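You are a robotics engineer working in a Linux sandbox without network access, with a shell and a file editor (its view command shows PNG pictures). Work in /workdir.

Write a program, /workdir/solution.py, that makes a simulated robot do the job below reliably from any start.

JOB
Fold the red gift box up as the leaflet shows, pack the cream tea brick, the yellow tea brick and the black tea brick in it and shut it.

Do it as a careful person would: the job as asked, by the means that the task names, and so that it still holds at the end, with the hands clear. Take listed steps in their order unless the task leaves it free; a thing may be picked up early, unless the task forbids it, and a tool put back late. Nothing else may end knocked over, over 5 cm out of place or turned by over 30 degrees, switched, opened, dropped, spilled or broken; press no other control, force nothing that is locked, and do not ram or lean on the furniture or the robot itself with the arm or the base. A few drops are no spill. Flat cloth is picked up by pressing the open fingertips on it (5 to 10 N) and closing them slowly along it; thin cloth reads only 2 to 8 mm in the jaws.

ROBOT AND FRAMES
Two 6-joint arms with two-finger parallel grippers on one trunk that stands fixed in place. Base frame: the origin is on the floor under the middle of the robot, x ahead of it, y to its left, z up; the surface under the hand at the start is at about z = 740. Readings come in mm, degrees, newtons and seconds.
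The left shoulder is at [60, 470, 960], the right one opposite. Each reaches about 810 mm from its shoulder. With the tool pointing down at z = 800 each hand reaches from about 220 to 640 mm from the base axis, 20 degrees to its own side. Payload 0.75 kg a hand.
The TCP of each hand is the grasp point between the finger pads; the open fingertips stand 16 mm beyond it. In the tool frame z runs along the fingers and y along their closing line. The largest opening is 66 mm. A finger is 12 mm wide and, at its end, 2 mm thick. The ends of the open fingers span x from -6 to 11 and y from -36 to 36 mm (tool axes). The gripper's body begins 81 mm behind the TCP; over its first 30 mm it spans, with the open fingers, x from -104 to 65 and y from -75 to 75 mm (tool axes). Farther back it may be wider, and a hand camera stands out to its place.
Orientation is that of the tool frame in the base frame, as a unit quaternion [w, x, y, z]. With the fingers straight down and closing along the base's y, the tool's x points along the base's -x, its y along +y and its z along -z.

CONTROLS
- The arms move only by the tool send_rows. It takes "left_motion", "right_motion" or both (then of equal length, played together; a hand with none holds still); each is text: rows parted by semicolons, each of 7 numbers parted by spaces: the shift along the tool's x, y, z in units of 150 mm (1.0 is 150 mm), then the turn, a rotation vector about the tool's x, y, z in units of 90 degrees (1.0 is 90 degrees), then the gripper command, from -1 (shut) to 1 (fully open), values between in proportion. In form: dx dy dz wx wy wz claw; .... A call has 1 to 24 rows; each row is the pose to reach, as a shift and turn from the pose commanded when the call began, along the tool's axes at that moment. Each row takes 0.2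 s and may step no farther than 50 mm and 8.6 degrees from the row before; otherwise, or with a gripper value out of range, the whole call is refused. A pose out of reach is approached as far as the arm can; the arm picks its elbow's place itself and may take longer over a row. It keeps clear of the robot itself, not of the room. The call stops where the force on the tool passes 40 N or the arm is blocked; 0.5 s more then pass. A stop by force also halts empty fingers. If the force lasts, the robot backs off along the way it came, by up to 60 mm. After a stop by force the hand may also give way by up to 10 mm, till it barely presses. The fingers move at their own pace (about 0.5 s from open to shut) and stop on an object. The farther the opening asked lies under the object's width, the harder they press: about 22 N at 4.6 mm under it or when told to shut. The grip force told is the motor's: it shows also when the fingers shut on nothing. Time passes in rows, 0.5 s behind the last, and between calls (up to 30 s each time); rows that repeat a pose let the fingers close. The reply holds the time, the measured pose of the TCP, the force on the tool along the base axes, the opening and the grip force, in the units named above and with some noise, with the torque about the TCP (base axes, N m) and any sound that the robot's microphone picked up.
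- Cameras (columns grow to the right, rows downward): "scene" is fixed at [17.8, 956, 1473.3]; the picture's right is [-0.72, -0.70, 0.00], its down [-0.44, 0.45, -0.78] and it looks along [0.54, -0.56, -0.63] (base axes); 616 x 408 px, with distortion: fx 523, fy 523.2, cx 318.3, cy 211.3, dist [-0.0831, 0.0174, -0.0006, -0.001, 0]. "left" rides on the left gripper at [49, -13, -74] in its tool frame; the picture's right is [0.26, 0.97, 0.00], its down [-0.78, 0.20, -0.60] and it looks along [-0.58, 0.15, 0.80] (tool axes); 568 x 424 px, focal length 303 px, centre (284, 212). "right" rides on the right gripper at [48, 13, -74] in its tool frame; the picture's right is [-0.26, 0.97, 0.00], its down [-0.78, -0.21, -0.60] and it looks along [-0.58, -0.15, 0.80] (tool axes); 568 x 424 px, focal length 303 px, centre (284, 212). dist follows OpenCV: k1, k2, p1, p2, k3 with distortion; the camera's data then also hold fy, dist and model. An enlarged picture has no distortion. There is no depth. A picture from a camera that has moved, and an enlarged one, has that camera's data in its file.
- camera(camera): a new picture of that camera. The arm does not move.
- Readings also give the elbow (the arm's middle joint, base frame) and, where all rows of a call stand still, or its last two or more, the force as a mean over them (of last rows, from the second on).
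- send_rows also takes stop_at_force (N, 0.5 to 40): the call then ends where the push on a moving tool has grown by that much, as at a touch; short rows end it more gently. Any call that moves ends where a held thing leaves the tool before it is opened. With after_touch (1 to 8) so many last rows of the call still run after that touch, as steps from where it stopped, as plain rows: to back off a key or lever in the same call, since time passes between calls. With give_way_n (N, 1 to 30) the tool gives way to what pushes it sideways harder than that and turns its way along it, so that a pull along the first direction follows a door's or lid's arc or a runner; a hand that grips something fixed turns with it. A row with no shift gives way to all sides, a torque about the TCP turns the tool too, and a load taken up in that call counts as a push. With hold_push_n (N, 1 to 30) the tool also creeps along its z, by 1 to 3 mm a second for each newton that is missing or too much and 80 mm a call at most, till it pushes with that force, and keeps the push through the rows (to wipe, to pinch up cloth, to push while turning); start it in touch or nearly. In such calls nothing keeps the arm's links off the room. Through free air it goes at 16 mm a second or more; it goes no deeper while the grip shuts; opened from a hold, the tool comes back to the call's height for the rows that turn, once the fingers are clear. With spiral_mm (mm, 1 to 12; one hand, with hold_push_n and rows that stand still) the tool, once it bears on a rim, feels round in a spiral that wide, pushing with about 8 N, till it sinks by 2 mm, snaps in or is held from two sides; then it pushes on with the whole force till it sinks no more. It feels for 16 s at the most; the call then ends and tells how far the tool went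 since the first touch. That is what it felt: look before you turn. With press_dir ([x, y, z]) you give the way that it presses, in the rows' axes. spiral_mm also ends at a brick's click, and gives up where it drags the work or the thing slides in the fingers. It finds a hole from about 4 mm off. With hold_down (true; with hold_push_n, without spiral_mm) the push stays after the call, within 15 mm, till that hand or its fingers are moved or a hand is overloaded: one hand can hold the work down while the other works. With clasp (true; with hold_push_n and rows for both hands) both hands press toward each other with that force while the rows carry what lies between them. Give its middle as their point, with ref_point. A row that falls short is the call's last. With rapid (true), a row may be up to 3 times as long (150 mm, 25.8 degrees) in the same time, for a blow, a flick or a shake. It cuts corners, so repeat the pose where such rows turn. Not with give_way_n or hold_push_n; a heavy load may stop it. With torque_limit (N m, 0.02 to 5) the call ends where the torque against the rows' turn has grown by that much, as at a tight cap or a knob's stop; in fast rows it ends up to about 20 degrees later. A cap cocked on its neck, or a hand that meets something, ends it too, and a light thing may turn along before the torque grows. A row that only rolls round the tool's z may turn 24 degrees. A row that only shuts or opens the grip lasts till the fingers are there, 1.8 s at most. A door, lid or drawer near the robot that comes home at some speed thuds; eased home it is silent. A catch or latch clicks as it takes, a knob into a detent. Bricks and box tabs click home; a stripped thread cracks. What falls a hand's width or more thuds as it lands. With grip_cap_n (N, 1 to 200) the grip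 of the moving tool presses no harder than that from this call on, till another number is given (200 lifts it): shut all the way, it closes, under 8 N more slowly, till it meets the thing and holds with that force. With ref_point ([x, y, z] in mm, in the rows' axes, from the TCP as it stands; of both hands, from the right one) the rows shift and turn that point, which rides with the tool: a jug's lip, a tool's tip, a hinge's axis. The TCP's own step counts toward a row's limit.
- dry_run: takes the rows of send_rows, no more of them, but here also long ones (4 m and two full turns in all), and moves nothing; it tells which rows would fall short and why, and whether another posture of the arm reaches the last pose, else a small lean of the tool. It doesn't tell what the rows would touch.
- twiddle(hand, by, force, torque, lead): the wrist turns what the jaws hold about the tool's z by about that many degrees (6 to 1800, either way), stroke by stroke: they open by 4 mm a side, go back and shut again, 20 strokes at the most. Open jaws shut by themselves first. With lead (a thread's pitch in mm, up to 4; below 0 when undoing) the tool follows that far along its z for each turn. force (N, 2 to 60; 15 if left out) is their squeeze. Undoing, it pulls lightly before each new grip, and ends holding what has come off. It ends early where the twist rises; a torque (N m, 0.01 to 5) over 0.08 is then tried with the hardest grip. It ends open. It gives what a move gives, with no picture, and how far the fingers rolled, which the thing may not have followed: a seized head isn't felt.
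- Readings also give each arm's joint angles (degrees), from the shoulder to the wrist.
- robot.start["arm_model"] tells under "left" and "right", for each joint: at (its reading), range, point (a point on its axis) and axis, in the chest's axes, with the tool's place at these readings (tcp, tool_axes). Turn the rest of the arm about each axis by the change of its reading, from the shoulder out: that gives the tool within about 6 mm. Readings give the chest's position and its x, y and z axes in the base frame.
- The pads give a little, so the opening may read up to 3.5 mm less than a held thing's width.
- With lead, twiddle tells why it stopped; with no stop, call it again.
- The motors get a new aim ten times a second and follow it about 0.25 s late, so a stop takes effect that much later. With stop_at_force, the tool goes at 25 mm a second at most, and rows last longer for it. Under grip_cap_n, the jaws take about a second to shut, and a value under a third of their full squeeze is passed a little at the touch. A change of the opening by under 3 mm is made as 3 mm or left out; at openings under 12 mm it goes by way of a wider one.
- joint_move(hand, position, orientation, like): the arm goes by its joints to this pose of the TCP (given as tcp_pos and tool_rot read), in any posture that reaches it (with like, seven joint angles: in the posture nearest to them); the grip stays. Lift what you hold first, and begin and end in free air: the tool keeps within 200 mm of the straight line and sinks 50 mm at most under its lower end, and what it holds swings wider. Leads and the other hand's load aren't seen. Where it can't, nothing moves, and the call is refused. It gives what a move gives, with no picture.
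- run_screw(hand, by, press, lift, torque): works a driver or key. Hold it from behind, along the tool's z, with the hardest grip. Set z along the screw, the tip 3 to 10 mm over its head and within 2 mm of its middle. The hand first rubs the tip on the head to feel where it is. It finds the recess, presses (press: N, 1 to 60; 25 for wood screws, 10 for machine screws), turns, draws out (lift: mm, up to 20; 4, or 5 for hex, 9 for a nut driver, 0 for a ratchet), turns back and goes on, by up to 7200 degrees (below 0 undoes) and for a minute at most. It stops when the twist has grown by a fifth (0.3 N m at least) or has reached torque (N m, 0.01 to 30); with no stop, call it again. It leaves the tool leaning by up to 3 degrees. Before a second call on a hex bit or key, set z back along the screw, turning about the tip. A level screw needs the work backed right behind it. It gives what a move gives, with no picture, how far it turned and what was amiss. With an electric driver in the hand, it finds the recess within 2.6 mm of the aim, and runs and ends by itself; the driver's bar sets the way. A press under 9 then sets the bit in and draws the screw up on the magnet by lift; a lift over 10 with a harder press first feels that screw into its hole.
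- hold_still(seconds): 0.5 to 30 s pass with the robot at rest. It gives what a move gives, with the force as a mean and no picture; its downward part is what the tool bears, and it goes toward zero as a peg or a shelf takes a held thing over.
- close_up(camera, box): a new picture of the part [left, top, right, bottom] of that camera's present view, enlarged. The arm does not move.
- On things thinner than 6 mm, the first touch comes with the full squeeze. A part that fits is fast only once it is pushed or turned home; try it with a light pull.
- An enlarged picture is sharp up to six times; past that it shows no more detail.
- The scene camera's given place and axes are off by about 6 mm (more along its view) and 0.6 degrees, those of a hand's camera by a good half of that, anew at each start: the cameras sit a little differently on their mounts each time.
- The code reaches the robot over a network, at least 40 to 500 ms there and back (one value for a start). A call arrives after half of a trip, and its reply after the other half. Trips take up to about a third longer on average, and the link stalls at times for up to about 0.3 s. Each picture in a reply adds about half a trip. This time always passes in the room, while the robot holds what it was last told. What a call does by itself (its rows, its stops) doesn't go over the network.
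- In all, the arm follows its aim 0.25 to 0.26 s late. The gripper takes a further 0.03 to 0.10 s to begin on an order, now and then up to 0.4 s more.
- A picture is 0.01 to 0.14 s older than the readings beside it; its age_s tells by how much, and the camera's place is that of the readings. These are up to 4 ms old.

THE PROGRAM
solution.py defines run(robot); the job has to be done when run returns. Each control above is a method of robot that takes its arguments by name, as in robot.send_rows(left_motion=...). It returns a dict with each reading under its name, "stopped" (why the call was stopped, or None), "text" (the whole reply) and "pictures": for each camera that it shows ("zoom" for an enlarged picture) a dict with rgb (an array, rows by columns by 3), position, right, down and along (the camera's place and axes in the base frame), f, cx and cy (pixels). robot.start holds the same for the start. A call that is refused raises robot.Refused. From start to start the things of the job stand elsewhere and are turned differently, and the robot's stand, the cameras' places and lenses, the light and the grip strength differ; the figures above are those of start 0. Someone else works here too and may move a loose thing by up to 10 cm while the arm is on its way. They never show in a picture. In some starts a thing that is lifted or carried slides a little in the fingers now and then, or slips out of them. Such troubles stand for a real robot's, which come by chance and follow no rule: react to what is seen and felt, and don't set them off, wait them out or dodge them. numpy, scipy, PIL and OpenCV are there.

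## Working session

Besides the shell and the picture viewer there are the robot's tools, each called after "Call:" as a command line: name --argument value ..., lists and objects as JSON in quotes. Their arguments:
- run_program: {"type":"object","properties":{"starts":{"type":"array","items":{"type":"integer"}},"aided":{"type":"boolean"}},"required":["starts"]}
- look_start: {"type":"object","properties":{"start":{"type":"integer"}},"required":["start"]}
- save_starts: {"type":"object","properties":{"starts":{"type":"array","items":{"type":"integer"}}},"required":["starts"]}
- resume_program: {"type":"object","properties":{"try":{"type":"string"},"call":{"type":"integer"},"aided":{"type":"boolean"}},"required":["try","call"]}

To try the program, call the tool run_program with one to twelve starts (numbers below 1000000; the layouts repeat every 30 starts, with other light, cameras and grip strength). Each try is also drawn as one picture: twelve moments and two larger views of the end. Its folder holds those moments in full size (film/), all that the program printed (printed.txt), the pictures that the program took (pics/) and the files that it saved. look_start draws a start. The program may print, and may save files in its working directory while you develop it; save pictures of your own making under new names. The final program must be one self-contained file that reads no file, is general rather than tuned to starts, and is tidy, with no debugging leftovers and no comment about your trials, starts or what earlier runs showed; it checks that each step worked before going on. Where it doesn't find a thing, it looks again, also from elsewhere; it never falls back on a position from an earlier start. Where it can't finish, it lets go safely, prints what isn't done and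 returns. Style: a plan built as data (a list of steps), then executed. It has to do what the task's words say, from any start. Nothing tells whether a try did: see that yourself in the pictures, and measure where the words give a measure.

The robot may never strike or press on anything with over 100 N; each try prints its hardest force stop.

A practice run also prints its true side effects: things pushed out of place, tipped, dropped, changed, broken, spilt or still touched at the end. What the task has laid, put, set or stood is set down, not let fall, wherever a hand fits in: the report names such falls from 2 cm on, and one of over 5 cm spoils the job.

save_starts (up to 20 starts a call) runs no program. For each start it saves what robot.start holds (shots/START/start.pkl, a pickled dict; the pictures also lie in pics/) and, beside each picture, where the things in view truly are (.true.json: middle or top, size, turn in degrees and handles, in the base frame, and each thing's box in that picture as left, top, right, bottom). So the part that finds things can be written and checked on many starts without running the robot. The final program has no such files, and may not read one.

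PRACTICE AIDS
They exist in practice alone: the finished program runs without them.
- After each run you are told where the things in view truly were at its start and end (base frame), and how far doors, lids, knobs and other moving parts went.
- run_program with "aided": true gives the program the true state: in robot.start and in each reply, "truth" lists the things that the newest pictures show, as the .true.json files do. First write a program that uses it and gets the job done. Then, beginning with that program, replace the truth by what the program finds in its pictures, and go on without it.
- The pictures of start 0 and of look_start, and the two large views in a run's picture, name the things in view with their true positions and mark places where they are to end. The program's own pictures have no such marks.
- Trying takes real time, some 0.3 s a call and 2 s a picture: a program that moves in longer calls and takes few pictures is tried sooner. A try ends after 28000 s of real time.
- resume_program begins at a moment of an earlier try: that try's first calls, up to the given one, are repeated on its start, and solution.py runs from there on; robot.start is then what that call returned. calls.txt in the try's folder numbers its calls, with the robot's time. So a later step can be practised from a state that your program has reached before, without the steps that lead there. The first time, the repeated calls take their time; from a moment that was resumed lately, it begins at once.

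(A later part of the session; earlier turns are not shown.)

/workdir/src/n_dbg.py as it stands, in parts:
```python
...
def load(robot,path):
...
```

```bash
cd /workdir && sed -n 330,640p src/n_exp.py; cat src/x_2.py; cat src/x_1.py; cat sn.py dv.py build.sh t.sh
```

```text
    duo(rig,h,[B@T for T,w in a[1:]],[rot(B[:3,0],-6*j)@UP*(4+j*.15) for j in range(1,len(a))],o,24); st(rig,h,'raised'); snap(rig,'raised',(0,-60,20),110); save(rig,'raised')
    for part,pv,pz in (([0,1,2],6,0),([3,4],4,F),([5,5],2,F)):
        duo(rig,h,[B@c[j][0] for j in part],pv*v-pz*UP,o,24,opening=[c[j][1] for j in part]); st(rig,h,'crimp')
    snap(rig,'half',(0,-60,20),110); unhold(rig,o,70); st(rig,h,'alone')
    for part in ([6,7],[8,9],[10,11]):
        duo(rig,h,[B@c[j][0] for j in part],-F*UP*(1 if part[0]<10 else .5),opening=[c[j][1] for j in part]); st(rig,h,'crimp')
    T=B@c[-1][0]; rig.go(h,T,T,T,opening=0,push=-4*UP); st(rig,h,'shut'); snap(rig,'shut',(0,-60,20),110); save(rig,'shut')
    rig.go(h,T,T,opening=30); st(rig,h,'open'); rig.go(h,lift(T,80)); st(rig,h,'away'); snap(rig,'away',(0,-60,20),110)
def crimp_pose(i,flip,u=0,r=35):
    """i: how far the inner wall hangs below level"""
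    c,s=np.cos(np.radians(i)),np.sin(np.radians(i)); inner=np.array([-54.7+r*c+1.5*s-np.interp(i,[0,50],[2,0]),46.5-r*s+1.5*c])
    lean=np.interp(i,[-30,0,20,45],[36,17,8,0]); v=np.interp(i,[0,50],[-65,-63])
    return two_tips(u,np.array([v,inner[1]-(inner[0]-v)*np.tan(np.radians(lean))]),inner,flip)
def crimp3(rig,h,F=10):
    be=rig.belief; o=other(h); an=dict(be.angles); arm=rig.arms[h]
    def raise_(a,flip):
        p=apply(panel_poses({'front':a})['front'],(0,-61.5-39,0))[1:]; p[1]=max(p[1],1.5)
        return two_tips(0,p,p+64*np.array([np.cos(.7),np.sin(.7)]),flip)
    flip=pick_flip(rig,h,lambda s:[raise_(0,s)[0]]+[crimp_pose(i,s)[0] for i in (0,45,90)]); a=[raise_(x,flip) for x in np.arange(0,85,6)]
    k=find_hold(rig.arms[o].chain,be.box,[(0,v,1) for v in (15,)],a[::3]+[crimp_pose(i,flip) for i in (-20,0,20)],box_cloud(an,('floor','back','lid')),azs=range(60,121,15),leans=(35,42))[0]
    hold2(rig,o,*k[1:5],f=24)
    T=hover(rig,h,pose(None,(0,-32,0))@a[0][0],64); B=be.box; v=B[:3,1]; rig.go(h,T); rig.go(h,B@a[0][0],speed=6); st(rig,h,'under')
    duo(rig,h,[B@T for T,w in a[1:]],[rot(B[:3,0],-6*j)@UP*(4+j*.1) for j in range(1,len(a))],o,24); st(rig,h,'raised'); snap(rig,'raised',(0,-60,20),110); save(rig,'raised')
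    def step(angles,push,o):
        P=[crimp_pose(i,flip) for i in angles]; duo(rig,h,[B@T for T,w in P],push,o,24,opening=[w for T,w in P])
        z=max(apply(inv(B)@arm.tool,TIP+[0,s*arm.width/2,0]).tolist()[1:] for s in (1,-1))[1]
        now=np.degrees(np.arcsin(np.clip((48-z)/35,-1,1))); st(rig,h,'aim %d now %d F %d'%(angles[-1],now,-push[2])); return now
    now=step([-30,-20,-10],5*v-2*UP,o)
    for n in range(14):
        aim=min(now+14,66); was=now
        now=step([aim,aim],v*np.interp(now,[-10,15],[5,0])-F*UP,o)
        F=min(F+3,24) if now<was+5 else F
        if o and now>12: snap(rig,'half',(0,-60,20),110); unhold(rig,o,70); o=None
        if now>55: break
    else: return
    T=B@crimp_pose(70,flip)[0]; rig.go(h,T,T,T,T,opening=0,push=-4*UP); st(rig,h,'shut'); snap(rig,'shut',(0,-60,20),110); save(rig,'shut')
    rig.go(h,T,T,opening=30); st(rig,h,'open'); rig.go(h,lift(T,80)); st(rig,h,'away'); snap(rig,'away',(0,-60,20),110)
def crimp_pose(i,flip,u=0,r=32):
    """i: how far the inner wall hangs below level"""
    c,s=np.cos(np.radians(i)),np.sin(np.radians(i)); v=np.interp(i,[0,50],[-67,-63])
    inner=np.array([v+np.interp(i,[-40,0],[5,7.5])+r*c+1.5*s,np.interp(i,[-40,0],[51,46.5])-r*s+1.5*c])
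    zo=np.interp(i,[-45,-20,0,20,45,90],[43,39,36,30,24,14.5])
    return two_tips(u,np.array([v,min(zo,inner[1])]),inner,flip)
def crimp4(rig,h,F=8):
    be=rig.belief; o=other(h); arm=rig.arms[h]; B=be.box; v=B[:3,1]; flip=np.sign((inv(B)@arm.tool)[1,1])
    def step(angles,push,o):
        P=[crimp_pose(i,flip) for i in angles]; duo(rig,h,[B@T for T,w in P],push,o,24,opening=[w for T,w in P])
        z=max(apply(inv(B)@arm.tool,TIP+[0,s*arm.width/2,0]).tolist()[1:] for s in (1,-1))[1]
        now=np.degrees(np.arcsin(np.clip((48-z)/32,-1,1))); st(rig,h,'aim %d now %d F %d'%(angles[-1],now,-push[2])); return now
    o_=np.array([-67,43.]); d=np.array([np.cos(.92),np.sin(.92)])
    P=[two_tips(0,o_,o_+w*d,flip) for w in (64,64,64,52,42,42)]; duo(rig,h,[B@T for T,w in P],5*v,o,24,opening=[w for T,w in P]); st(rig,h,'over')
    now=step([-45,-35,-25,-15,-5],4*v-5*UP,o)
    for n in range(14):
        aim=min(now+14,66); was=now
        now=step([aim-7,aim,aim],v*np.interp(now,[-10,15],[4,0])-F*UP,o)
        F=min(F+3,24) if now<was+5 else F
        if o and now>15: snap(rig,'half',(0,-60,20),110); unhold(rig,o,70); o=None
        if now>55: break
    else: return
    T=B@crimp_pose(70,flip)[0]; rig.go(h,T,T,T,T,opening=0,push=-4*UP); st(rig,h,'shut'); snap(rig,'shut',(0,-60,20),110); save(rig,'shut')
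    rig.go(h,T,T,opening=30); st(rig,h,'open'); rig.go(h,lift(T,80)); st(rig,h,'away'); snap(rig,'away',(0,-60,20),110)
def follow(rig,h,path,o=None,chunk=2,limit=22,within=3,tries=3,extra=None,tag='f'):
    """path: (pose, opening, push) in the box frame"""
    arm=rig.arms[h]; B=rig.belief.box; extra=np.zeros(3) if extra is None else extra
    for k in range(0,len(path),chunk):
        part=path[k:k+chunk]
        for n in range(tries):
            f=np.array([B[:3,:3]@p+extra for _,_,p in part]); f*=np.minimum(1,limit/(np.linalg.norm(f,axis=1,keepdims=True)+1e-9))
            if duo(rig,h,[B@T for T,_,_ in part],f,o,24,opening=[w for _,w,_ in part]): print('STOP')
            lag=apply(B@part[-1][0],TIP)-arm.tip; extra=f[-1]-B[:3,:3]@part[-1][2]+.7*rig.stiffness(h)@lag
            st(rig,h,'%s%d f%s lag%s'%(tag,k,(f[-1]@B[:3,:3])[1:].round(),(lag@B[:3,:3])[1:].round()))
            if np.linalg.norm(lag)<within: break
            part=part[-1:]
    return extra
def crimp_pose(i,flip,u=0,r=31):
    """i: how far the inner wall hangs below level"""
    c,s=np.cos(np.radians(i)),np.sin(np.radians(i)); v=np.interp(i,[0,50],[-65.5,-63])
    inner=np.array([v+np.interp(i,[-40,0],[4,7])+r*c+1.5*s,np.interp(i,[-40,0],[51,46.5])-r*s+1.5*c])
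    zo=np.interp(i,[-45,0,20,45,90],[33,32,29,23,15.5])
    F=np.interp(i,[-40,0,15,50,80],[0,5,10,8,4]); push=np.array([0,np.interp(i,[-40,0,20],[6,3,0]),-F])
    return (*two_tips(u,np.array([v,min(zo,inner[1])]),inner,flip),push)
def crimp4(rig,h,F=8):
    be=rig.belief; o=other(h); arm=rig.arms[h]; B=be.box; v=B[:3,1]; flip=np.sign((inv(B)@arm.tool)[1,1])
    o_=np.array([-65.5,33.]); P=lambda w,l: (*two_tips(0,o_,o_+w*np.array([np.cos(l),np.sin(l)]),flip),np.array([0,6.,0]))
    e=follow(rig,h,[P(64,.8),P(64,.9),P(64,1.02),P(56,1.03),P(50,1.03),P(50,1.03)],o,chunk=3,tag='over')
    e=follow(rig,h,[crimp_pose(i,flip) for i in range(-42,25,6)],o,chunk=3,extra=e)
    snap(rig,'half',(0,-60,20),110); unhold(rig,o,70); save(rig,'half')
    e=follow(rig,h,[crimp_pose(i,flip) for i in range(30,70,7)],None,chunk=2,extra=e)
    T=B@crimp_pose(75,flip)[0]; rig.go(h,T,T,T,T,opening=0,push=-4*UP); st(rig,h,'shut'); snap(rig,'shut',(0,-60,20),110); save(rig,'shut')
    if arm.width>20: return
    rig.go(h,T,T,opening=30); st(rig,h,'open'); rig.go(h,lift(T,80)); st(rig,h,'away'); snap(rig,'away',(0,-60,20),110)
def crimp5(rig,h):
    be=rig.belief; arm=rig.arms[h]; B=be.box; v=B[:3,1]; flip=np.sign((inv(B)@arm.tool)[1,1])
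    e=follow(rig,h,[crimp_pose(i,flip,r=r) for i,r in ((25,33),(32,35),(39,36),(46,37),(53,38),(60,39))],None,chunk=2,tries=2,extra=-3*UP)
    P=lambda zo,zi,w: (*two_tips(0,np.array([-63,zo]),np.array([-63+w,zi]),flip),np.array([0,0,-4.]))
    e=follow(rig,h,[P(9,7,25),P(8,4,25)],None,chunk=2,tries=2); save(rig,'low')
    T=B@P(8,4,25)[0]; rig.go(h,T,T,T,opening=0,push=-4*UP); st(rig,h,'shut')
    for zo,zi,w in ((6,5,18),(4,6,16),(7,6,14),(4,5,12)):
        T=B@P(zo,zi,w)[0]; rig.go(h,T,T,opening=0,push=-2*UP); st(rig,h,'roll')
    snap(rig,'shut',(0,-60,20),110); save(rig,'shut')
    if arm.width>14: return
    rig.go(h,T,T,opening=30); st(rig,h,'open'); rig.go(h,lift(T,80)); st(rig,h,'away'); snap(rig,'away',(0,-60,20),110); save(rig,'away')
def anchor(rig,h):
    arm=rig.arms[h]; T=lift(arm.chain.forward(arm.q)[0],15); x,y,z,w=Rotation.from_matrix(T[:3,:3]).as_quat()
    rig.note(rig.robot.joint_move(hand=h,position=T[:3,3].tolist(),orientation=[w,x,y,z])); arm.aim=T; arm.sent=arm.q.copy(); arm.way=np.zeros(6)
def crack2(rig,h,name,along,f=20,cap=9,a=17,w=58):
    be=rig.belief; P=PANELS[name]; p=P.pivot+along*P.axis+(P.length+5-w)*P.out
    Tb=about(p,P.axis,-2.7)@bpose(rig,h,P.out,0,P.out,p+.5*UP,w,-P.out)
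    T=hover(rig,h,Tb,w); B=be.box; inner=apply(B,p+MID*UP); u=B[:3,:3]@P.out
    rig.go(h,lift(T,5)); rig.go(h,T,T,push=[-f/2*UP,-f*.8*UP]); rig.go(h,T,T,T,T,T,opening=0,push=-f*.8*UP,cap=cap); st(rig,h,'closed')
    Q=about(inner,np.cross(UP,u),-a)@T
    rig.go(h,Q,push=-f*UP-4*u,speed=10); st(rig,h,'rocked')
    Q=lift(Q,3); rig.go(h,Q,Q,Q,opening=66,cap=200); rig.go(h,pose(None,-20*Q[:3,2]+30*UP)@Q); st(rig,h,'rest')
def sweep3(rig,h,name,top,r,along=0,lean=35,w=24,M=150,o=None):
    be=rig.belief; P=PANELS[name]; a0=be.angles[name]; an=dict(be.angles)
    flip=pick_flip(rig,h,lambda s:[sweep_poses(an,name,along,r,lean,w,s)[0](a) for a in (0,top)])
    arc,nrm=sweep_poses(an,name,along,r,lean,w,flip)
    T=hover(rig,h,arc(0,P.length-r+9),w); B=be.box; rig.go(h,T); rig.go(h,B@arc(0),speed=6); st(rig,h,'under')
    s=np.r_[np.arange(6,top,8.),top]
    follow(rig,h,[(arc(a),w,nrm(a)*M/r*np.clip((a-a0)/(13+.7*a0),0,1)) for a in s],o,chunk=5,within=2,tries=2)
    s=np.arange(top,.58*(top-13)-12,-10)
    rig.go(h,*[B@arc(a) for a in s],speed=12); rig.go(h,B@pose(None,15*P.out+50*UP)@arc(s[-1]),speed=16); st(rig,h,'rest')
def sweep4(rig,h,name,top,r,spots,azs,along=0,lean=35,w=24,M=150,flatten=('lid',)):
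    be=rig.belief; P=PANELS[name]; an=dict(be.angles); o=other(h); an.update({f:0 for f in flatten}); a0=an[name]
    flip=pick_flip(rig,h,lambda s:[sweep_poses(an,name,along,r,lean,w,s)[0](a) for a in (0,top)])
    arc,nrm=sweep_poses(an,name,along,r,lean,w,flip)
    T=hover(rig,h,arc(0,P.length-r+12),w,up=25); B=be.box; rig.go(h,T); rig.go(h,B@arc(0),speed=6); st(rig,h,'under')
    c=find_hold(rig.arms[o].chain,be.box,spots,[(arc(a),w) for a in np.linspace(0,top,6)],box_cloud(dict(an,**{name:top}),('floor','back','lid')),azs=azs,leans=(25,35,42))[0]
    hold2(rig,o,*c[1:5],f=24); st(rig,h,'held')
    s=np.r_[np.arange(6,top,8.),top]
    follow(rig,h,[(arc(a),w,nrm(a)*M/r*np.clip((a-a0)/(13+.7*a0),0,1)) for a in s],o,chunk=5,within=2,tries=2)
    s=np.arange(top,.58*(top-13)-12,-10)
    rig.go(h,*[B@arc(a) for a in s],speed=12); rig.go(h,B@pose(None,15*P.out+50*UP)@arc(s[-1]),speed=16); unhold(rig,o); st(rig,h,'rest')
def travel(rig,h,T,opening=None,high=110):
    arm=rig.arms[h]; now=rig.belief.tool(h,arm.sent); z=rig.belief.table+high
    def up(A):
        A=lift(A,max(z-apply(A,TIP)[2],0)); ax=np.cross(UP,arm.chain.shoulder-A[:3,3])
        for k in range(8):
            if arm.chain.inverse(A)[1]>4: break
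            A=about(apply(A,TIP),ax,2)@A
        return A
    if apply(now,TIP)[2]<z-1: rig.go(h,up(now),speed=20)
    rig.swing(h,up(T),opening=opening); rig.go(h,T,speed=16)
def lid_pose(back,lid,flip,s=100,lean=40,w=64,u=0,off=0):
    M=panel_poses({'back':back,'lid':lid})['lid']; p=apply(M,(u,106.5+s,-off)); p[2]=max(p[2],1.5)
    R=posture(np.eye(4),(0,1),lean,(0,flip)); return at(R,p,finger(R,np.array([0,1.,0]),w)),w,M[:3,2]
def back_up(rig,h,top=22):
    be=rig.belief; o=other(h); an=dict(be.angles)
    path=lambda f:[lid_pose(a,min(a/3,8),f,s=np.interp(a,[0,60],[104,95])) for a in range(0,91,6)]+[lid_pose(90,l,f,s=95) for l in np.linspace(12,top,3)]
    flip=pick_flip(rig,h,lambda f:[p[0] for p in path(f)]); P=path(flip)
    c=find_hold(rig.arms[o].chain,be.box,[(0,v,1) for v in (-10,)],[p[:2] for p in P[::4]],np.vstack([box_cloud(an,('floor',)),box_cloud(dict(an,back=90,lid=top),('floor',))]),azs=(250,270,290),leans=(30,35))[0]
    hold2(rig,o,*c[1:5],f=20)
    T=hover(rig,h,pose(None,(0,26,0))@P[0][0],64,up=25); B=be.box; rig.go(h,T); rig.go(h,B@P[0][0],speed=6); st(rig,h,'under')
    follow(rig,h,[(T,w,3*n) for T,w,n in P],o,chunk=5,within=3,tries=2); snap(rig,'up',(0,60,60),200)
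    rig.go(h,*[B@p[0] for p in P[:5:-1]],speed=16); rig.go(h,B@pose(None,(0,35,0))@P[6][0]); unhold(rig,o); st(rig,h,'rest')
def back_up(rig,h,top=22):
    be=rig.belief; o=other(h); an=dict(be.angles); b0=max(an['back'],0); l0=an['lid']
    path=lambda f:[lid_pose(a,l0+min((a-b0)/3,8),f,s=np.interp(a,[b0,60],[100,92])) for a in np.linspace(b0,90,14)]+[lid_pose(90,l,f,s=92) for l in np.linspace(l0+12,top,3)]
    flip=pick_flip(rig,h,lambda f:[p[0] for p in path(f)]); P=path(flip)
    c=find_hold(rig.arms[o].chain,be.box,[(0,v,1) for v in (-10,)],[p[:2] for p in P[::4]],np.vstack([box_cloud(an,('floor',)),box_cloud(dict(an,back=90,lid=top),('floor',))]),azs=(250,270,290),leans=(30,35))[0]
    hold2(rig,o,*c[1:5],f=20)
    T=hover(rig,h,pose(None,(0,30,0))@P[0][0],64,up=25); B=be.box; rig.go(h,T); rig.go(h,B@P[0][0],speed=6); st(rig,h,'under')
    follow(rig,h,[(T,w,3*n) for T,w,n in P],o,chunk=3,within=4,tries=1); snap(rig,'up',(0,60,60),200)
    rig.go(h,*[B@p[0] for p in P[:3:-1]],speed=16); rig.go(h,B@pose(None,(0,35,0))@P[4][0]); unhold(rig,o); st(rig,h,'rest')
def tip2(rig,h,name,along,presses,pre=12):
    be=rig.belief; ch=rig.arms[h].chain; o=other(h); first=True
    C=PANELS[presses[0][0]]
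    def T0(f):
        T=wall_pose(be,name,along,flip=f,depth=18); return about(apply(T,TIP),C.axis,pre)@T
    f=pick_flip(rig,h,lambda f:[T0(f),about(C.pivot,C.axis,-30)@T0(f)]); Tb=T0(f)
    T=hover(rig,h,Tb,26,up=32); rig.go(h,T); rig.go(h,T,T,opening=0,cap=200); B=be.box
    for crease,a,spot,az in presses:
        C=PANELS[crease]; M=lambda s: about(C.pivot,C.axis,-a*s)
        c=find_hold(rig.arms[o].chain,B,[spot],[(M(s)@Tb,4) for s in (0,.5,1)],np.vstack([apply(M(s),box_cloud(be.angles,('front','top','inner') if az<0 else ('back','lid','flap'))) for s in (0,1)]),azs=[az-30,az,az+30])[0]
        hold2(rig,o,*c[1:5],f=22,high=110 if first else 12); first=False
        for s in (.4,.7,1): rig.go(h,B@M(s-.15)@Tb,B@M(s)@Tb,push=-4*UP); st(rig,h,'tipped')
        rig.go(h,B@M(.5)@Tb,T); unhold(rig,o,14)
    unhold(rig,o,50); rig.go(h,T,T,opening=22); rig.go(h,pose(None,-40*T[:3,2])@T); st(rig,h,'rest')
def squeeze_pose(an,name,a,flip,r=30,depth=18):
    P=PANELS[name]; S=PANELS[P.parent]; ps=panel_poses(dict(an,**{name:a})); p=P.pivot+(20.1-depth)*S.out
    W=apply(ps[name],p+r*P.out); O=apply(ps[P.parent],p-r*P.out); half=np.radians(180-a)/2
    R=axes(-ps[P.parent][:3,:3]@S.out,flip*(O-W)); return at(R,(W+O)/2),min(np.linalg.norm(O-W)+3*np.cos(half)+14*np.sin(half),66)
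def flatten_ear(rig,h,name,top=172):
    be=rig.belief; an=dict(be.angles); a0=an[name]; o=other(h)
    flip=pick_flip(rig,h,lambda f:[squeeze_pose(an,name,a,f)[0] for a in (a0-8,top)]); P=[squeeze_pose(an,name,a,flip) for a in np.linspace(a0-8,top,9)]
    c=find_hold(rig.arms[o].chain,be.box,[(0,-10,1)],P[::2],box_cloud(an,('floor',)),azs=range(0,360,30),leans=(25,35))[0]; hold2(rig,o,*c[1:5],f=20)
    T=hover(rig,h,P[0][0],66,up=35); B=be.box; rig.go(h,T); st(rig,h,'down')
    for part in (P[:3],P[3:6],P[6:]): rig.go(h,*[B@T for T,w in part],opening=[w for T,w in part],speed=24); st(rig,h,'sq')
    T=B@P[-1][0]; rig.go(h,T,T,opening=0); st(rig,h,'shut')
    rig.go(h,*[B@T for T,w in P[::-1]],opening=[w+3 for T,w in P[::-1]],speed=30); rig.go(h,lift(B@P[0][0],50)); unhold(rig,o); st(rig,h,'rest')
def squeeze_pose(an,name,a,flip,r=28,depth=17,gap=0):
    P=PANELS[name]; S=PANELS[P.parent]; ps=panel_poses(dict(an,**{name:a})); p=P.pivot+(20.1-depth)*S.out; half=np.radians(180-a)/2; off=(1.5+8*np.sin(half)+gap)*UP
    W=apply(ps[name],p+r*P.out-off); O=apply(ps[P.parent],p-r*P.out-off)
    R=axes(-ps[P.parent][:3,:3]@S.out,flip*(O-W)); return at(R,(W+O)/2),min(np.linalg.norm(O-W),66)
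def flatten_ear(rig,h,name,top=170):
    be=rig.belief; an=dict(be.angles); a0=an[name]; o=other(h); s=np.sign(PANELS[name].pivot[0])
    flip=pick_flip(rig,h,lambda f:[squeeze_pose(an,name,a,f)[0] for a in (a0,top)]); P=[squeeze_pose(an,name,a0,flip,gap=5)]+[squeeze_pose(an,name,a,flip) for a in np.linspace(a0,top,8)]
    c=find_hold(rig.arms[o].chain,be.box,[(-s*u,-10,1) for u in (50,65)],P[::2],box_cloud(an,('floor',)),azs=range(0,360,30),leans=(15,25,35))[0]
    if c[5]<12: raise Trouble('gap')
    hold2(rig,o,*c[1:5],f=20)
    T=hover(rig,h,P[0][0],P[0][1],up=35); B=be.box; rig.go(h,T); st(rig,h,'down')
    for part in (P[1:4],P[4:7],P[7:]): rig.go(h,*[B@T for T,w in part],opening=[w for T,w in part],speed=24); st(rig,h,'sq')
    T=B@P[-1][0]; rig.go(h,T,T,opening=0); st(rig,h,'shut')
    rig.go(h,*[B@T for T,w in P[::-1]],opening=[w+3 for T,w in P[::-1]],speed=30); rig.go(h,lift(B@P[0][0],50)); unhold(rig,o); st(rig,h,'rest')
def pack(rig,h,Bk,u):
    be=rig.belief; ch=rig.arms[h].chain; arm=rig.arms[h]
    G=lambda f: at(axes(-UP,(f,0,0)),np.array([0,0,8.]))
    def sc(T): q,r=ch.inverse(T); return min(r,20)-abs(q[5])/20
    f=max((1,-1),key=lambda f: sc(Bk@G(f))); T=Bk@G(f)
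    travel(rig,h,lift(T,20),opening=60); rig.go(h,T); rig.settle(h); rig.go(h,T,T,opening=0,cap=15); print('w',arm.width)
    f=max((1,-1),key=lambda f: G(f)[1,0]); Tb=pose(None,(u,3,3))@G(f)
    T=hover(rig,h,Tb,0,up=55); rig.go(h,lift(T,4),speed=14); rig.go(h,T,push=-2*UP); st(rig,h,'set'); rig.go(h,T,T,opening=50); rig.go(h,lift(T,60))
def shut_path(flip,u,b0,l0):
    P=[lid_pose(a,l0+12*(a-b0)/(90-b0),flip,s=np.interp(a,[b0,70],[100,92]),u=u) for a in np.linspace(b0,90,10)]
    Q=[lid_pose(90,l,flip,s=np.interp(l,[25,55],[92,76]),w=np.interp(l,[50,65],[64,0]),u=u) for l in np.arange(25,81,5)]
    return P,Q
def shut(rig,h):
    be=rig.belief; o=other(h); an=dict(be.angles)
    flip=pick_flip(rig,h,lambda f:[p[0] for p in sum(shut_path(f,20,an['back'],an['lid']),[])]); P,Q=shut_path(flip,20,an['back'],an['lid'])
    fo=pick_flip(rig,o,lambda f:[hold_pose((-15,-50.5,47),270,40,90+90*f)]); H=hold_pose((-15,-50.5,47),270,40,90+90*fo)
    print('gap',min(hand_gap(T,w,H,0) for T,w,n in Q))
    T=hover(rig,o,H,0,up=12); rig.go(o,T,T,push=[-8*UP,-15*UP]); st(rig,o,'horn')
    T=hover(rig,h,pose(None,(0,28,-5))@P[0][0],64,up=15,high=150); B=be.box; rig.go(h,T); rig.go(h,B@P[0][0],speed=6); st(rig,h,'under')
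    def push(path):
        rig.go(h,*[B@T for T,w,n in path],opening=[w for T,w,n in path],push=[B[:3,:3]@n*3 for T,w,n in path]); st(rig,h)
    push(P[:5]); push(P[5:])
    for k in range(0,len(Q),2): push(Q[k:k+2])
    st(rig,o); snap(rig,'in',(0,-20,40),130); save(rig,'in')
def horn(rig,o,u=-15,v=-51.5):
    fo=pick_flip(rig,o,lambda f:[hold_pose((u,v,47.5),270,40,90+90*f)]); H=hold_pose((u,v,47.5),270,40,90+90*fo)
    T=hover(rig,o,H,0,up=12); rig.go(o,T,T,push=[-7*UP,-13*UP]); st(rig,o,'horn'); return H
def back_up(rig,h,top=20):
    be=rig.belief; o=other(h); an=dict(be.angles); b0=max(an['back'],0); l0=an['lid']
    path=lambda f:[lid_pose(a,l0+min((a-b0)/2,12),f,s=np.interp(a,[b0,60],[103,92]),u=20) for a in np.linspace(b0,90,14)]+[lid_pose(90,top,f,s=92,u=20)]
    flip=pick_flip(rig,h,lambda f:[p[0] for p in path(f)]); P=path(flip)
    horn(rig,o)
    T=hover(rig,h,pose(None,(0,26,0))@P[0][0],64,up=25); B=be.box; rig.go(h,T); rig.go(h,B@P[0][0],speed=6); st(rig,h,'under')
    for part in (P[:7],P[7:]): rig.go(h,*[B@T for T,w,n in part],push=[B[:3,:3]@n*3 for T,w,n in part]); st(rig,h)
    rig.go(h,*[B@p[0] for p in P[:1:-1]],speed=16); T=B@P[2][0]; rig.go(h,pose(None,-75*T[:3,2])@T); unhold(rig,o); st(rig,h,'rest')
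def shut(rig,h):
    be=rig.belief; o=other(h); an=dict(be.angles)
    flip=pick_flip(rig,h,lambda f:[p[0] for p in sum(shut_path(f,25,an['back'],an['lid']),[])]); P,Q=shut_path(flip,25,an['back'],an['lid'])
    H=horn(rig,o,-20); print('gap',min(hand_gap(T,w,H,0) for T,w,n in Q))
    T0=pose(None,(0,4,-5))@P[0][0]; T=hover(rig,h,pose(None,-45*T0[:3,2])@T0,64,up=0,high=150); B=be.box; rig.go(h,B@T0); st(rig,h,'under')
    def push(path):
        rig.go(h,*[B@T for T,w,n in path],opening=[w for T,w,n in path],push=[B[:3,:3]@n*3 for T,w,n in path]); st(rig,h)
    push(P[:5]); push(P[5:]); save(rig,'upright')
    for k in range(0,len(Q),2):
        push(Q[k:k+2])
        if rig.robot.angles().get('lid',90)<25+5*k-12: break
    st(rig,o); snap(rig,'in',(0,-20,40),130); save(rig,'in')
def shut_path(flip,u,b0,l0):
    P=[lid_pose(a,l0+12*(a-b0)/(90-b0),flip,s=np.interp(a,[b0,70],[100,92]),u=u) for a in np.linspace(b0,90,10)]
    Q=[lid_pose(90,l,flip,s=np.interp(l,[25,55],[92,76]),w=np.interp(l,[55,70],[64,0]),u=u) for l in np.arange(25,81,5)]
    return P,Q
def back_up(rig,h,top=52):
    be=rig.belief; o=other(h); an=dict(be.angles); b0=max(an['back'],0); l0=an['lid']
    path=lambda f:[lid_pose(a,l0+min((a-b0)/2,12),f,s=np.interp(a,[b0,60],[103,92]),u=20,lean=np.interp(a,[0,40],[42,50])) for a in np.linspace(b0,90,14)]+[lid_pose(90,l,f,s=np.interp(l,[20,50],[92,84]),u=20,lean=50) for l in np.linspace(25,top,5)]
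    flip=pick_flip(rig,h,lambda f:[p[0] for p in path(f)]); P=path(flip)
    H=horn(rig,o); print('gap',min(hand_gap(T,w,H,0) for T,w,n in P))
    T=hover(rig,h,pose(None,(0,40,0))@P[0][0],64,up=25); B=be.box; rig.go(h,T); rig.go(h,B@P[0][0],speed=6); st(rig,h,'under')
    for part in (P[:7],P[7:14],P[14:]): rig.go(h,*[B@T for T,w,n in part],push=[B[:3,:3]@n*3 for T,w,n in part]); st(rig,h)
    rig.go(h,*[B@p[0] for p in P[:3:-1]],speed=16); T=B@P[4][0]; rig.go(h,pose(None,-75*T[:3,2])@T); unhold(rig,o); st(rig,h,'rest')
def vee_pose(back,lid,flip,u=20,w=60):
    s=np.interp(back+lid,[60,110,135,156,180],[85,66,55,50,50]); M=panel_poses({'back':back,'lid':lid})['lid']; p=apply(M,(u,106.5+s,-1.5))
    lean=50 if back+lid<125 else np.degrees(np.arccos(np.clip((64.5-p[1])/w,0.64,.93)))
    w=w if lean>22 else min(w,(64.5-p[1])/.93)
    R=posture(np.eye(4),(0,1),lean,(0,flip)); return at(R,p,finger(R,np.array([0,-1.,0]),w)),w,M[:3,2]
def tuck_pose(lid,flap,flip,r=27,u=-15,off=0):
    M=panel_poses({'back':90,'lid':lid,'flap':flap})['flap']; p=apply(M,(u,219.5+r,-1.5-off))
    return hold_pose(p,270,48,90+90*flip),0,M[:3,2]
def shut(rig,h,top=106):
    be=rig.belief; o=other(h); an=dict(be.angles); b0,l0=an['back'],an['lid']
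    path=lambda f:[vee_pose(a,l0+10*(a-b0)/(90-b0),f) for a in np.linspace(b0,90,9)]+[vee_pose(90,l,f) for l in np.linspace(l0+14,45,3)]
    flip=pick_flip(rig,h,lambda f:[p[0] for p in path(f)]+[vee_pose(90,90,f)[0]]); P=path(flip)
    H=horn(rig,o,-20); print('gap',min(hand_gap(T,w,H,0) for T,w,n in P))
    T0=pose(None,(0,14,-4))@P[0][0]; T=hover(rig,h,pose(None,(0,30,0))@T0,60,up=0,high=150); B=be.box; rig.go(h,B@T0); st(rig,h,'under')
    def push(path,f=4):
        rig.go(h,*[B@T for T,w,n in path],opening=[w for T,w,n in path],push=[B[:3,:3]@n*f for T,w,n in path]); st(rig,h)
    push(P[:5],2); push(P[5:9]); push(P[9:]); save(rig,'upright')
    T=be.tool(o,rig.arms[o].sent); rig.go(o,pose(None,B[:3,:3]@(0,-45,12))@T); st(rig,h,'alone')
    push([vee_pose(90,l,flip) for l in (50,55,59,63)]); snap(rig,'vee',(0,-20,40),130); sync(rig); save(rig,'vee')
    tuck(rig,h,flip,top)
def tuck(rig,h,flip,top):
    be=rig.belief; o=other(h); f0=be.angles['flap']; l=be.angles['lid']; B=be.box
    fo=pick_flip(rig,o,lambda f:[tuck_pose(l,a,f)[0] for a in (f0,top)])
    T=B@tuck_pose(l,f0,fo,off=16)[0]; rig.go(o,pose(None,B[:3,:3]@(0,-30,-5))@T,T); look(rig,o,True); B=be.box
    for part in np.array_split(np.linspace(f0,top,9),3):
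        Q=[tuck_pose(l,a,fo) for a in part]; rig.go(o,*[B@T for T,w,n in Q],push=[B[:3,:3]@n*(a-f0)/8 for a,(T,w,n) in zip(part,Q)]); st(rig,o,'flap')
    save(rig,'pushed')
    for part in np.array_split(np.linspace(l,78,7)[1:],3):
        V=[vee_pose(90,a,flip) for a in part]; Q=[tuck_pose(a,top-np.interp(a,[72,78],[0,4]),fo,r=np.interp(a,[70,78],[27,18])) for a in part]
        rig.play({h:rig.track(h,[B@T for T,w,n in V],opening=[w for T,w,n in V],push=[B[:3,:3]@(n*5+[0,-5,0]) for T,w,n in V],speed=999),o:rig.track(o,[B@T for T,w,n in Q],push=[B[:3,:3]@n*7 for T,w,n in Q],speed=999)}); st(rig,o,'down'); st(rig,h)
    snap(rig,'in',(0,-20,40),130); save(rig,'in')
    unhold(rig,o,70); st(rig,h,'alone')
    for a,f in ((84,8),(90,12),(92,18)):
        T,w,n=vee_pose(90,a,flip); rig.go(h,B@T,B@T,opening=w,push=-f*UP); st(rig,h,f)
    for z in (0,8,50): rig.go(h,pose(None,B[:3,:3]@(0,z/2,z))@B@T); st(rig,h,z)
    park(rig,o,200); park(rig,h,200); rig.robot.hold_still(seconds=5); snap(rig,'end',(0,-20,40),130)
def run(robot):
    rig=load(robot,'053_start12/ck_502.pkl'); be=rig.belief
    snap(rig,'pre',(0,100,20),220); B=sync(rig)
    sweep4(rig,'left','flap',100,27,[(u,v,1) for u in (-20,0) for v in (150,)],[250,270,290],0); snap(rig,'flap',(0,150,0),200); sync(rig); save(rig,'flap')
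    park(rig,'right'); park(rig,'left')
    back_up(rig,'left'); park(rig,'left',200); snap(rig,'back',(0,60,60),200); sync(rig); park(rig,'right'); save(rig,'back')
    if be.angles['back']<25: return
    for (x,y,a),u in (((256,-159,30),-52),((307,-217,138),0),((573,-171,110),52)):
        pack(rig,'right',flat(x,y,a,be.table),u)
    park(rig,'right'); snap(rig,'packed',(0,30,20),170); sync(rig); save(rig,'packed')
    shut(rig,'left')
def run(robot):
    robot=Spy(robot); rig=Rig(robot); be=rig.belief; rig.scene=robot.start['pictures']['scene']
    b=robot.truth['red gift box']; be.set_box(flat(*b['centre'][:2],b['yaw']),5,2); be.reset(be.at['table'],740,1)
    for h in HANDS:
        be.see_fingers(View(h,robot.start['pictures'][h]))
        arm=rig.arms[h]; T=pose(axes(-UP,[0,1,0]),[300,330*(1 if h=='left' else -1),1000]); x,y,z,w=Rotation.from_matrix(T[:3,:3]).as_quat()
        rig.note(robot.joint_move(hand=h,position=T[:3,3].tolist(),orientation=[w,x,y,z])); arm.aim=T; arm.sent=arm.q.copy()
    for h in HANDS:
        arm=rig.arms[h]; home=be.tool(h,arm.sent)
        for at,far,lean,roll in [((0,30),320,(0,0),0),((0,0),260,(20,0),80),((0,40),230,(20,-25),0),((0,0),260,(20,0),-80),((0,0),220,(10,25),0)]:
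            T=look_pose(rig,h,apply(be.box,[*at,0]),far,lean,roll)
            if arm.chain.inverse(T)[1]<3: print('skip'); continue
            rig.swing(h,T); e0=arm.tip-apply(T,TIP); eq=arm.q-arm.sent; rig.settle(h); e1=arm.tip-apply(T,TIP)
            v=rig.view(h); met,tried=be.see_box([v]); print(h,robot.n,met.sum(),tried.sum(),e0,e1,'cal',arm.tip-apply(T,TIP)-e1,eq.round(2).tolist())
        rig.swing(h,home)
    save(rig,'calibrated')
    # touch tests
    for h,at in (('left',(-60,20,3)),('right',(0,-20,3))):
        arm=rig.arms[h]; B=be.box; home=be.tool(h,arm.sent)
        out=unit(np.r_[(B[:3,3]-arm.chain.shoulder)[:2],0])
        T=best(rig,h,hand_pose(apply(B,at),-UP+.45*out,np.cross(UP,out)))
        rig.swing(h,pose(None,60*UP)@T,opening=0); rig.go(h,pose(None,8*UP)@T); print(apply(inv(B),arm.tip),arm.force)
        for f in (0,2,5,10,15):
            rig.go(h,T,push=-f*UP); print(f,apply(inv(B),arm.tip),arm.force)
        rig.go(h,pose(None,60*UP)@T); rig.swing(h,home,opening=66)
# mosaic of snaps of the last run: sn.py [first [last [cols [scale]]]]
from dev import *
run=os.environ.get('RUN'); run=glob.glob('/workdir/runs/'+run+'*')[0] if run else lastrun()
a=[float(x) for x in sys.argv[1:]]+[0,9999,3,.8][len(sys.argv)-1:]
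fs=[f for f in sorted(glob.glob(run+'/snap_*.jpg')) if a[0]<=int(os.path.basename(f)[5:9])<=a[1]]
mosaic([np.asarray(Image.open(f)) for f in fs],int(a[2]),scale=a[3]); print(len(fs))
from dev import *
exec(open('/workdir/src/n_dbg.py').read()); exec(open('/workdir/src/n_exp.py').read())
class FakeR:
    start={}; Refused=Exception
def offline(path): return load(FakeR(),path)
#!/bin/bash
cd /workdir; cat src/[a-n]_*.py src/$1.py > solution.py; python3 -c "import ast;ast.parse(open('solution.py').read())"
#!/bin/bash
cd /workdir; PYTHONPATH=/workdir:$PYTHONPATH python3 "$@"
```

```bash
cd /workdir && cat dev.py && ls start0/pics pics tmp | head -100 && python3 -c "
import json
d=json.load(open('shots/12/pics/000_scene.true.json'))
for t in (d if isinstance(d,list) else d.get('things',d)):
    print(json.dumps(t)[:420])
"
```

```text
# offline helpers
import json,pickle,glob,os,sys
from PIL import Image
for f in sorted(glob.glob('/workdir/src/[a-m]_*.py')): exec(open(f).read())
def loadpic(path):
    j=json.load(open(path+'.json')); j['rgb']=np.asarray(Image.open(path+'.png').convert('RGB')); return j
def lastrun(): return sorted(glob.glob('/workdir/runs/*'))[-1]
def mosaic(ims,cols,out='/workdir/tmp/a.png',scale=1):
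    h=max(i.shape[0] for i in ims); w=max(i.shape[1] for i in ims)
    W=np.zeros((h*((len(ims)+cols-1)//cols),w*cols,3),'uint8')
    for k,i in enumerate(ims):
        if i.ndim==2: i=np.dstack([i]*3)
        W[h*(k//cols):h*(k//cols)+i.shape[0],w*(k%cols):w*(k%cols)+i.shape[1]]=i
    if scale!=1: W=cv2.resize(W,None,fx=scale,fy=scale,interpolation=cv2.INTER_AREA if scale<1 else cv2.INTER_CUBIC)
    Image.fromarray(W).save(out)
np.set_printoptions(precision=2,suppress=True,linewidth=170)
pics:

start0/pics:
000_left.json
000_left.png
000_right.json
000_right.png
000_scene.json
000_scene.png

tmp:
a.png
cal.pkl
m0.png
m1.png
t.py
t1.py
{"name": "red gift box", "centre": [406.0, 112.0, 741.0], "size": [203.0, 123.0, 3.0], "yaw": 31.0, "tilt": 0, "foot_top_z": [740.0, 743.0], "box": [299, 197, 390, 240]}
{"name": "tea brick", "centre": [551.0, -61.0, 749.0], "size": [44.0, 76.0, 18.0], "yaw": 58.0, "tilt": 0, "foot_top_z": [740.0, 758.0], "box": [304, 147, 331, 171]}
{"name": "red gift box inside", "top": [405.0, 113.0, 743.0], "size": [176.0, 86.0], "yaw": 31.0}
{"name": "tea brick", "centre": [279.0, -153.0, 749.0], "size": [44.0, 76.0, 18.0], "yaw": 10.0, "tilt": 0, "foot_top_z": [740.0, 758.0], "box": [413, 154, 432, 178]}
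{"name": "tea brick", "centre": [368.0, -188.0, 749.0], "size": [44.0, 76.0, 18.0], "yaw": 105.0, "tilt": 0, "foot_top_z": [740.0, 758.0], "box": [381, 142, 409, 158]}
{"name": "red gift box back wall", "centre": [363.0, 185.0, 741.0], "moves": "turns", "axis": [0.86, 0.51, 0.0], "pivot": [374.0, 165.0, 741.0], "now": -0.0, "shut_open": [90.0, 0.0], "box": [304, 233, 394, 256]}
{"name": "red gift box left back ear", "centre": [257.0, 121.0, 741.0], "handles": [[255.0, 142.0, 741.0]], "moves": "turns", "axis": [0.86, 0.51, 0.0], "pivot": [269.0, 99.0, 741.0], "now": 0.0, "shut_open": [90.0, 0.0], "box": [390, 231, 410, 250]}
{"name": "red gift box left side", "centre": [299.0, 49.0, 741.0], "moves": "turns", "axis": [-0.51, 0.86, 0.0], "pivot": [318.0, 60.0, 741.0], "now": 0.0, "shut_open": [90.0, 0.0], "box": [380, 196, 408, 232]}
{"name": "red gift box lid", "centre": [323.0, 253.0, 741.0], "moves": "turns", "axis": [0.86, 0.51, 0.0], "pivot": [352.0, 204.0, 741.0], "now": -0.0, "shut_open": [90.0, 0.0], "box": [308, 248, 404, 298]}
{"name": "red gift box left lid wing", "centre": [224.0, 197.0, 741.0], "handles": [[208.0, 200.0, 741.0]], "moves": "turns", "axis": [-0.51, 0.86, 0.0], "pivot": [239.0, 203.0, 741.0], "now": 0.0, "shut_open": [90.0, 0.0], "box": [393, 250, 418, 287]}
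{"name": "red gift box left front ear", "centre": [343.0, -26.0, 741.0], "handles": [[362.0, -40.0, 741.0]], "moves": "turns", "axis": [-0.86, -0.51, 0.0], "pivot": [328.0, -2.0, 741.0], "now": -0.0, "shut_open": [90.0, 0.0], "box": [376, 181, 395, 198]}
{"name": "red gift box front wall", "centre": [449.0, 39.0, 741.0], "moves": "turns", "axis": [-0.86, -0.51, 0.0], "pivot": [437.0, 59.0, 741.0], "now": -0.0, "shut_open": [90.0, 0.0], "box": [297, 185, 379, 203]}
{"name": "red gift box lid flap", "centre": [285.0, 317.0, 741.0], "handles": [[279.0, 326.0, 741.0]], "moves": "turns", "axis": [0.86, 0.51, 0.0], "pivot": [294.0, 301.0, 741.0], "now": 0.0, "shut_open": [90.0, 0.0], "box": [317, 288, 401, 312]}
{"name": "red gift box right back ear", "centre": [470.0, 247.0, 741.0], "handles": [[457.0, 261.0, 741.0]], "moves": "turns", "axis": [0.86, 0.51, 0.0], "pivot": [484.0, 225.0, 741.0], "now": 0.0, "shut_open": [90.0, 0.0], "box": [286, 239, 305, 259]}
{"name": "red gift box right lid wing", "centre": [419.0, 313.0, 741.0], "handles": [[425.0, 328.0, 741.0]], "moves": "turns", "axis": [0.51, -0.86, 0.0], "pivot": [406.0, 302.0, 741.0], "now": 0.0, "shut_open": [90.0, 0.0], "box": [294, 258, 313, 295]}
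{"name": "red gift box wall top", "centre": [462.0, 17.0, 741.0], "moves": "turns", "axis": [-0.86, -0.51, 0.0], "pivot": [460.0, 20.0, 741.0], "now": -0.0, "shut_open": [90.0, 0.0], "box": [299, 183, 374, 191]}
```

```bash
cd /workdir && tail -40 runs/055_start12/printed.txt; ls runs | tail -70 | tr '\n' ' '
```

```text
  set r [21.   3.5 10. ] [-22.5   3.6   9.6] w 43.5 F [4. 5. 4.] g 13.1 | [414, -65] t0 
w 43.2
   look right 18 34 shift [-0.1  0.1  0. ]
  set r [71.   3.   8.2] [27.8  2.9  8.4] w 43.2 F [4. 3. 3.] g 16.0 | [414, -65] t0 
[600 971s] packed box [412, -65, 741] 1 tilt 0 front=89 top=90 inner=88 back=36 lid=18 flap=47 rs=89 rfe=89 rw=93 ls=90 lbe=93 lw=92
checkpoint packed call 600
   look right 16 44 shift [ 0.  -0.3 -0.3]
  horn r [-22.2 -51.   45.4] [-22.2 -51.   45.4] w 0.0 F [-0. -2. 14.] g 13.9 | [412, -65] t0 front=91
gap 69.86767629128076
   look left 0 0 shift [0. 0. 0.]
  under l [ 20.3 203.6  44.6] [ 20.2 164.6  90.6] w 60.3 F [-7.  4.  4.] g 0.0 | [412, -65] t0 top=91
   l [ 22.1 128.7  69.4] [ 21.9  89.6 115.4] w 60.3 F [-8.  7.  3.] g 0.1 | [412, -65] t0 inner=88 back=62 lid=25
   l [20.5 72.5 55.1] [ 20.4  33.5 101.5] w 60.6 F [-10.   8.   4.] g 0.2 | [412, -65] t0 back=86 lid=35
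   l [20.7 64.6 41.4] [20.8 24.7 87. ] w 60.6 F [-8.  9.  6.] g 0.7 | [412, -65] t0 back=91 lid=42
checkpoint upright call 611
  alone l [20.8 64.9 40.1] [20.6 24.8 85.5] w 60.6 F [-7.  9.  5.] g 0.2 | [412, -72] t0 front=89 back=90 lid=39
   l [21.  64.8 36.7] [21.  17.8 74.9] w 60.6 F [-8.  9.  7.] g 1.4 | [412, -72] t0 back=91 lid=52
[614 991s] vee box [412, -72, 741] 1 tilt 0 front=89 top=91 inner=88 back=90 lid=52 flap=47 rs=89 rbe=93 rw=93 lbe=93 lw=92
checkpoint vee call 614
   look right 16 20 shift [-0.5  0.7 -0.2]
  flap r [-14.5 -53.5 107. ] [-14.5 -53.5 107. ] w 0.0 F [ 1. -1.  6.] g 14.1 | [412, -72] t0 lid=54 flap=50
  flap r [-15.1 -50.8  96.9] [-15.1 -50.8  96.9] w 0.0 F [-7. -9.  4.] g 13.3 | [412, -72] t0 lid=56 flap=70
  flap r [-14.9 -42.9  88.7] [-14.9 -42.9  88.7] w 0.0 F [ -8. -12.   5.] g 13.7 | [412, -72] t0 back=90 lid=57 flap=98
checkpoint pushed call 619
  down r [-14.7 -44.9  78.4] [-14.7 -44.9  78.4] w 0.0 F [ 2. -1.  6.] g 13.9 | [413, -67] t0 lid=64 flap=89
   l [20.9 67.5 33.3] [21.2 20.6 71.7] w 60.6 F [-9. 14.  4.] g 0.7 | [413, -67] t0 
  down r [-13.  -48.3  62.3] [-13.  -48.3  62.3] w 0.0 F [ 3. -3.  5.] g 13.4 | [413, -67] t0 lid=70 flap=93
   l [21.5 66.9 29.8] [21.7 17.4 65.3] w 60.9 F [-11.  14.   7.] g 1.8 | [413, -67] t0 
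  down r [-11.7 -51.5  54. ] [-11.7 -51.5  54. ] w 0.0 F [ 3. -3.  6.] g 14.0 | [414, -69] t0 back=91 flap=94
   l [23.3 65.7 32.6] [23.  14.6 64.1] w 60.0 F [-13.  17.   9.] g 0.2 | [414, -69] t0 
[623 1000s] in box [414, -69, 741] 0 tilt 0 front=89 top=91 inner=88 back=90 lid=70 flap=93 rs=89 rbe=93 rw=93 ls=90 lbe=93 lw=92
checkpoint in call 623
  alone l [21.3 64.8 28.3] [21.4 13.2 60. ] w 60.6 F [-5.  9.  6.] g 0.1 | [414, -69] t0 lid=75 flap=52
  8 l [20.4 66.2 22.2] [20.4 13.  51.8] w 60.9 F [-10.  10.   7.] g 1.3 | [414, -69] t0 lid=84 flap=42
  12 l [20.5 66.1 21.2] [20.3 12.4 49.8] w 60.9 F [-10.  13.  13.] g 1.2 | [414, -69] t0 lid=86 flap=29
  18 l [20.8 66.  20.9] [20.5 12.1 49.3] w 60.9 F [-13.  15.  18.] g 1.3 | [414, -69] t0 flap=22 lbe=95
  0 l [21.7 64.2 22.9] [21.2 10.9 51.2] w 60.3 F [-12.  13.   5.] g 0.0 | [415, -70] t0 flap=34 rbe=96 lbe=96
  8 l [21.3 68.2 30.5] [20.7 15.  58.8] w 60.3 F [ 12. -12.  -4.] g 0.3 | [415, -70] t0 back=88 lid=78 flap=39 rbe=94 lbe=94
  50 l [20.8 89.6 69.7] [20.6 36.3 97.9] w 60.3 F [ 11. -12.  -4.] g 0.2 | [415, -70] t0 back=71 lid=59 rbe=92
[638 1025s] end box [415, -70, 741] -1 tilt 0 front=89 top=91 inner=88 back=51 lid=47 flap=39 rs=89 rw=93 ls=90 lbe=93 lw=92
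002_start0 003_start4 004_start4 005_start4 006_start12 006_start4 007_start12 007_start4 008_start4 009_start12 010_start12 011_start12 012_start12 013_start12 014_start12 015_start12 016_start12 017_start12 018_start12 019_start12 020_start12 021_start12 022_start12 023_start12 024_start12 025_start12 026_start12 027_start12 028_start12 029_start12 030_start12 031_start12 032_start12 033_start12 034_start12 035_start12 036_start12 037_start12 038_start12 039_start12 040_start12 041_start12 042_start12 043_start12 044_start12 045_start12 046_start12 047_start12 048_start12 049_start12 050_start12 051_start12 052_start12 053_start12 054_start12 055_start12 
```

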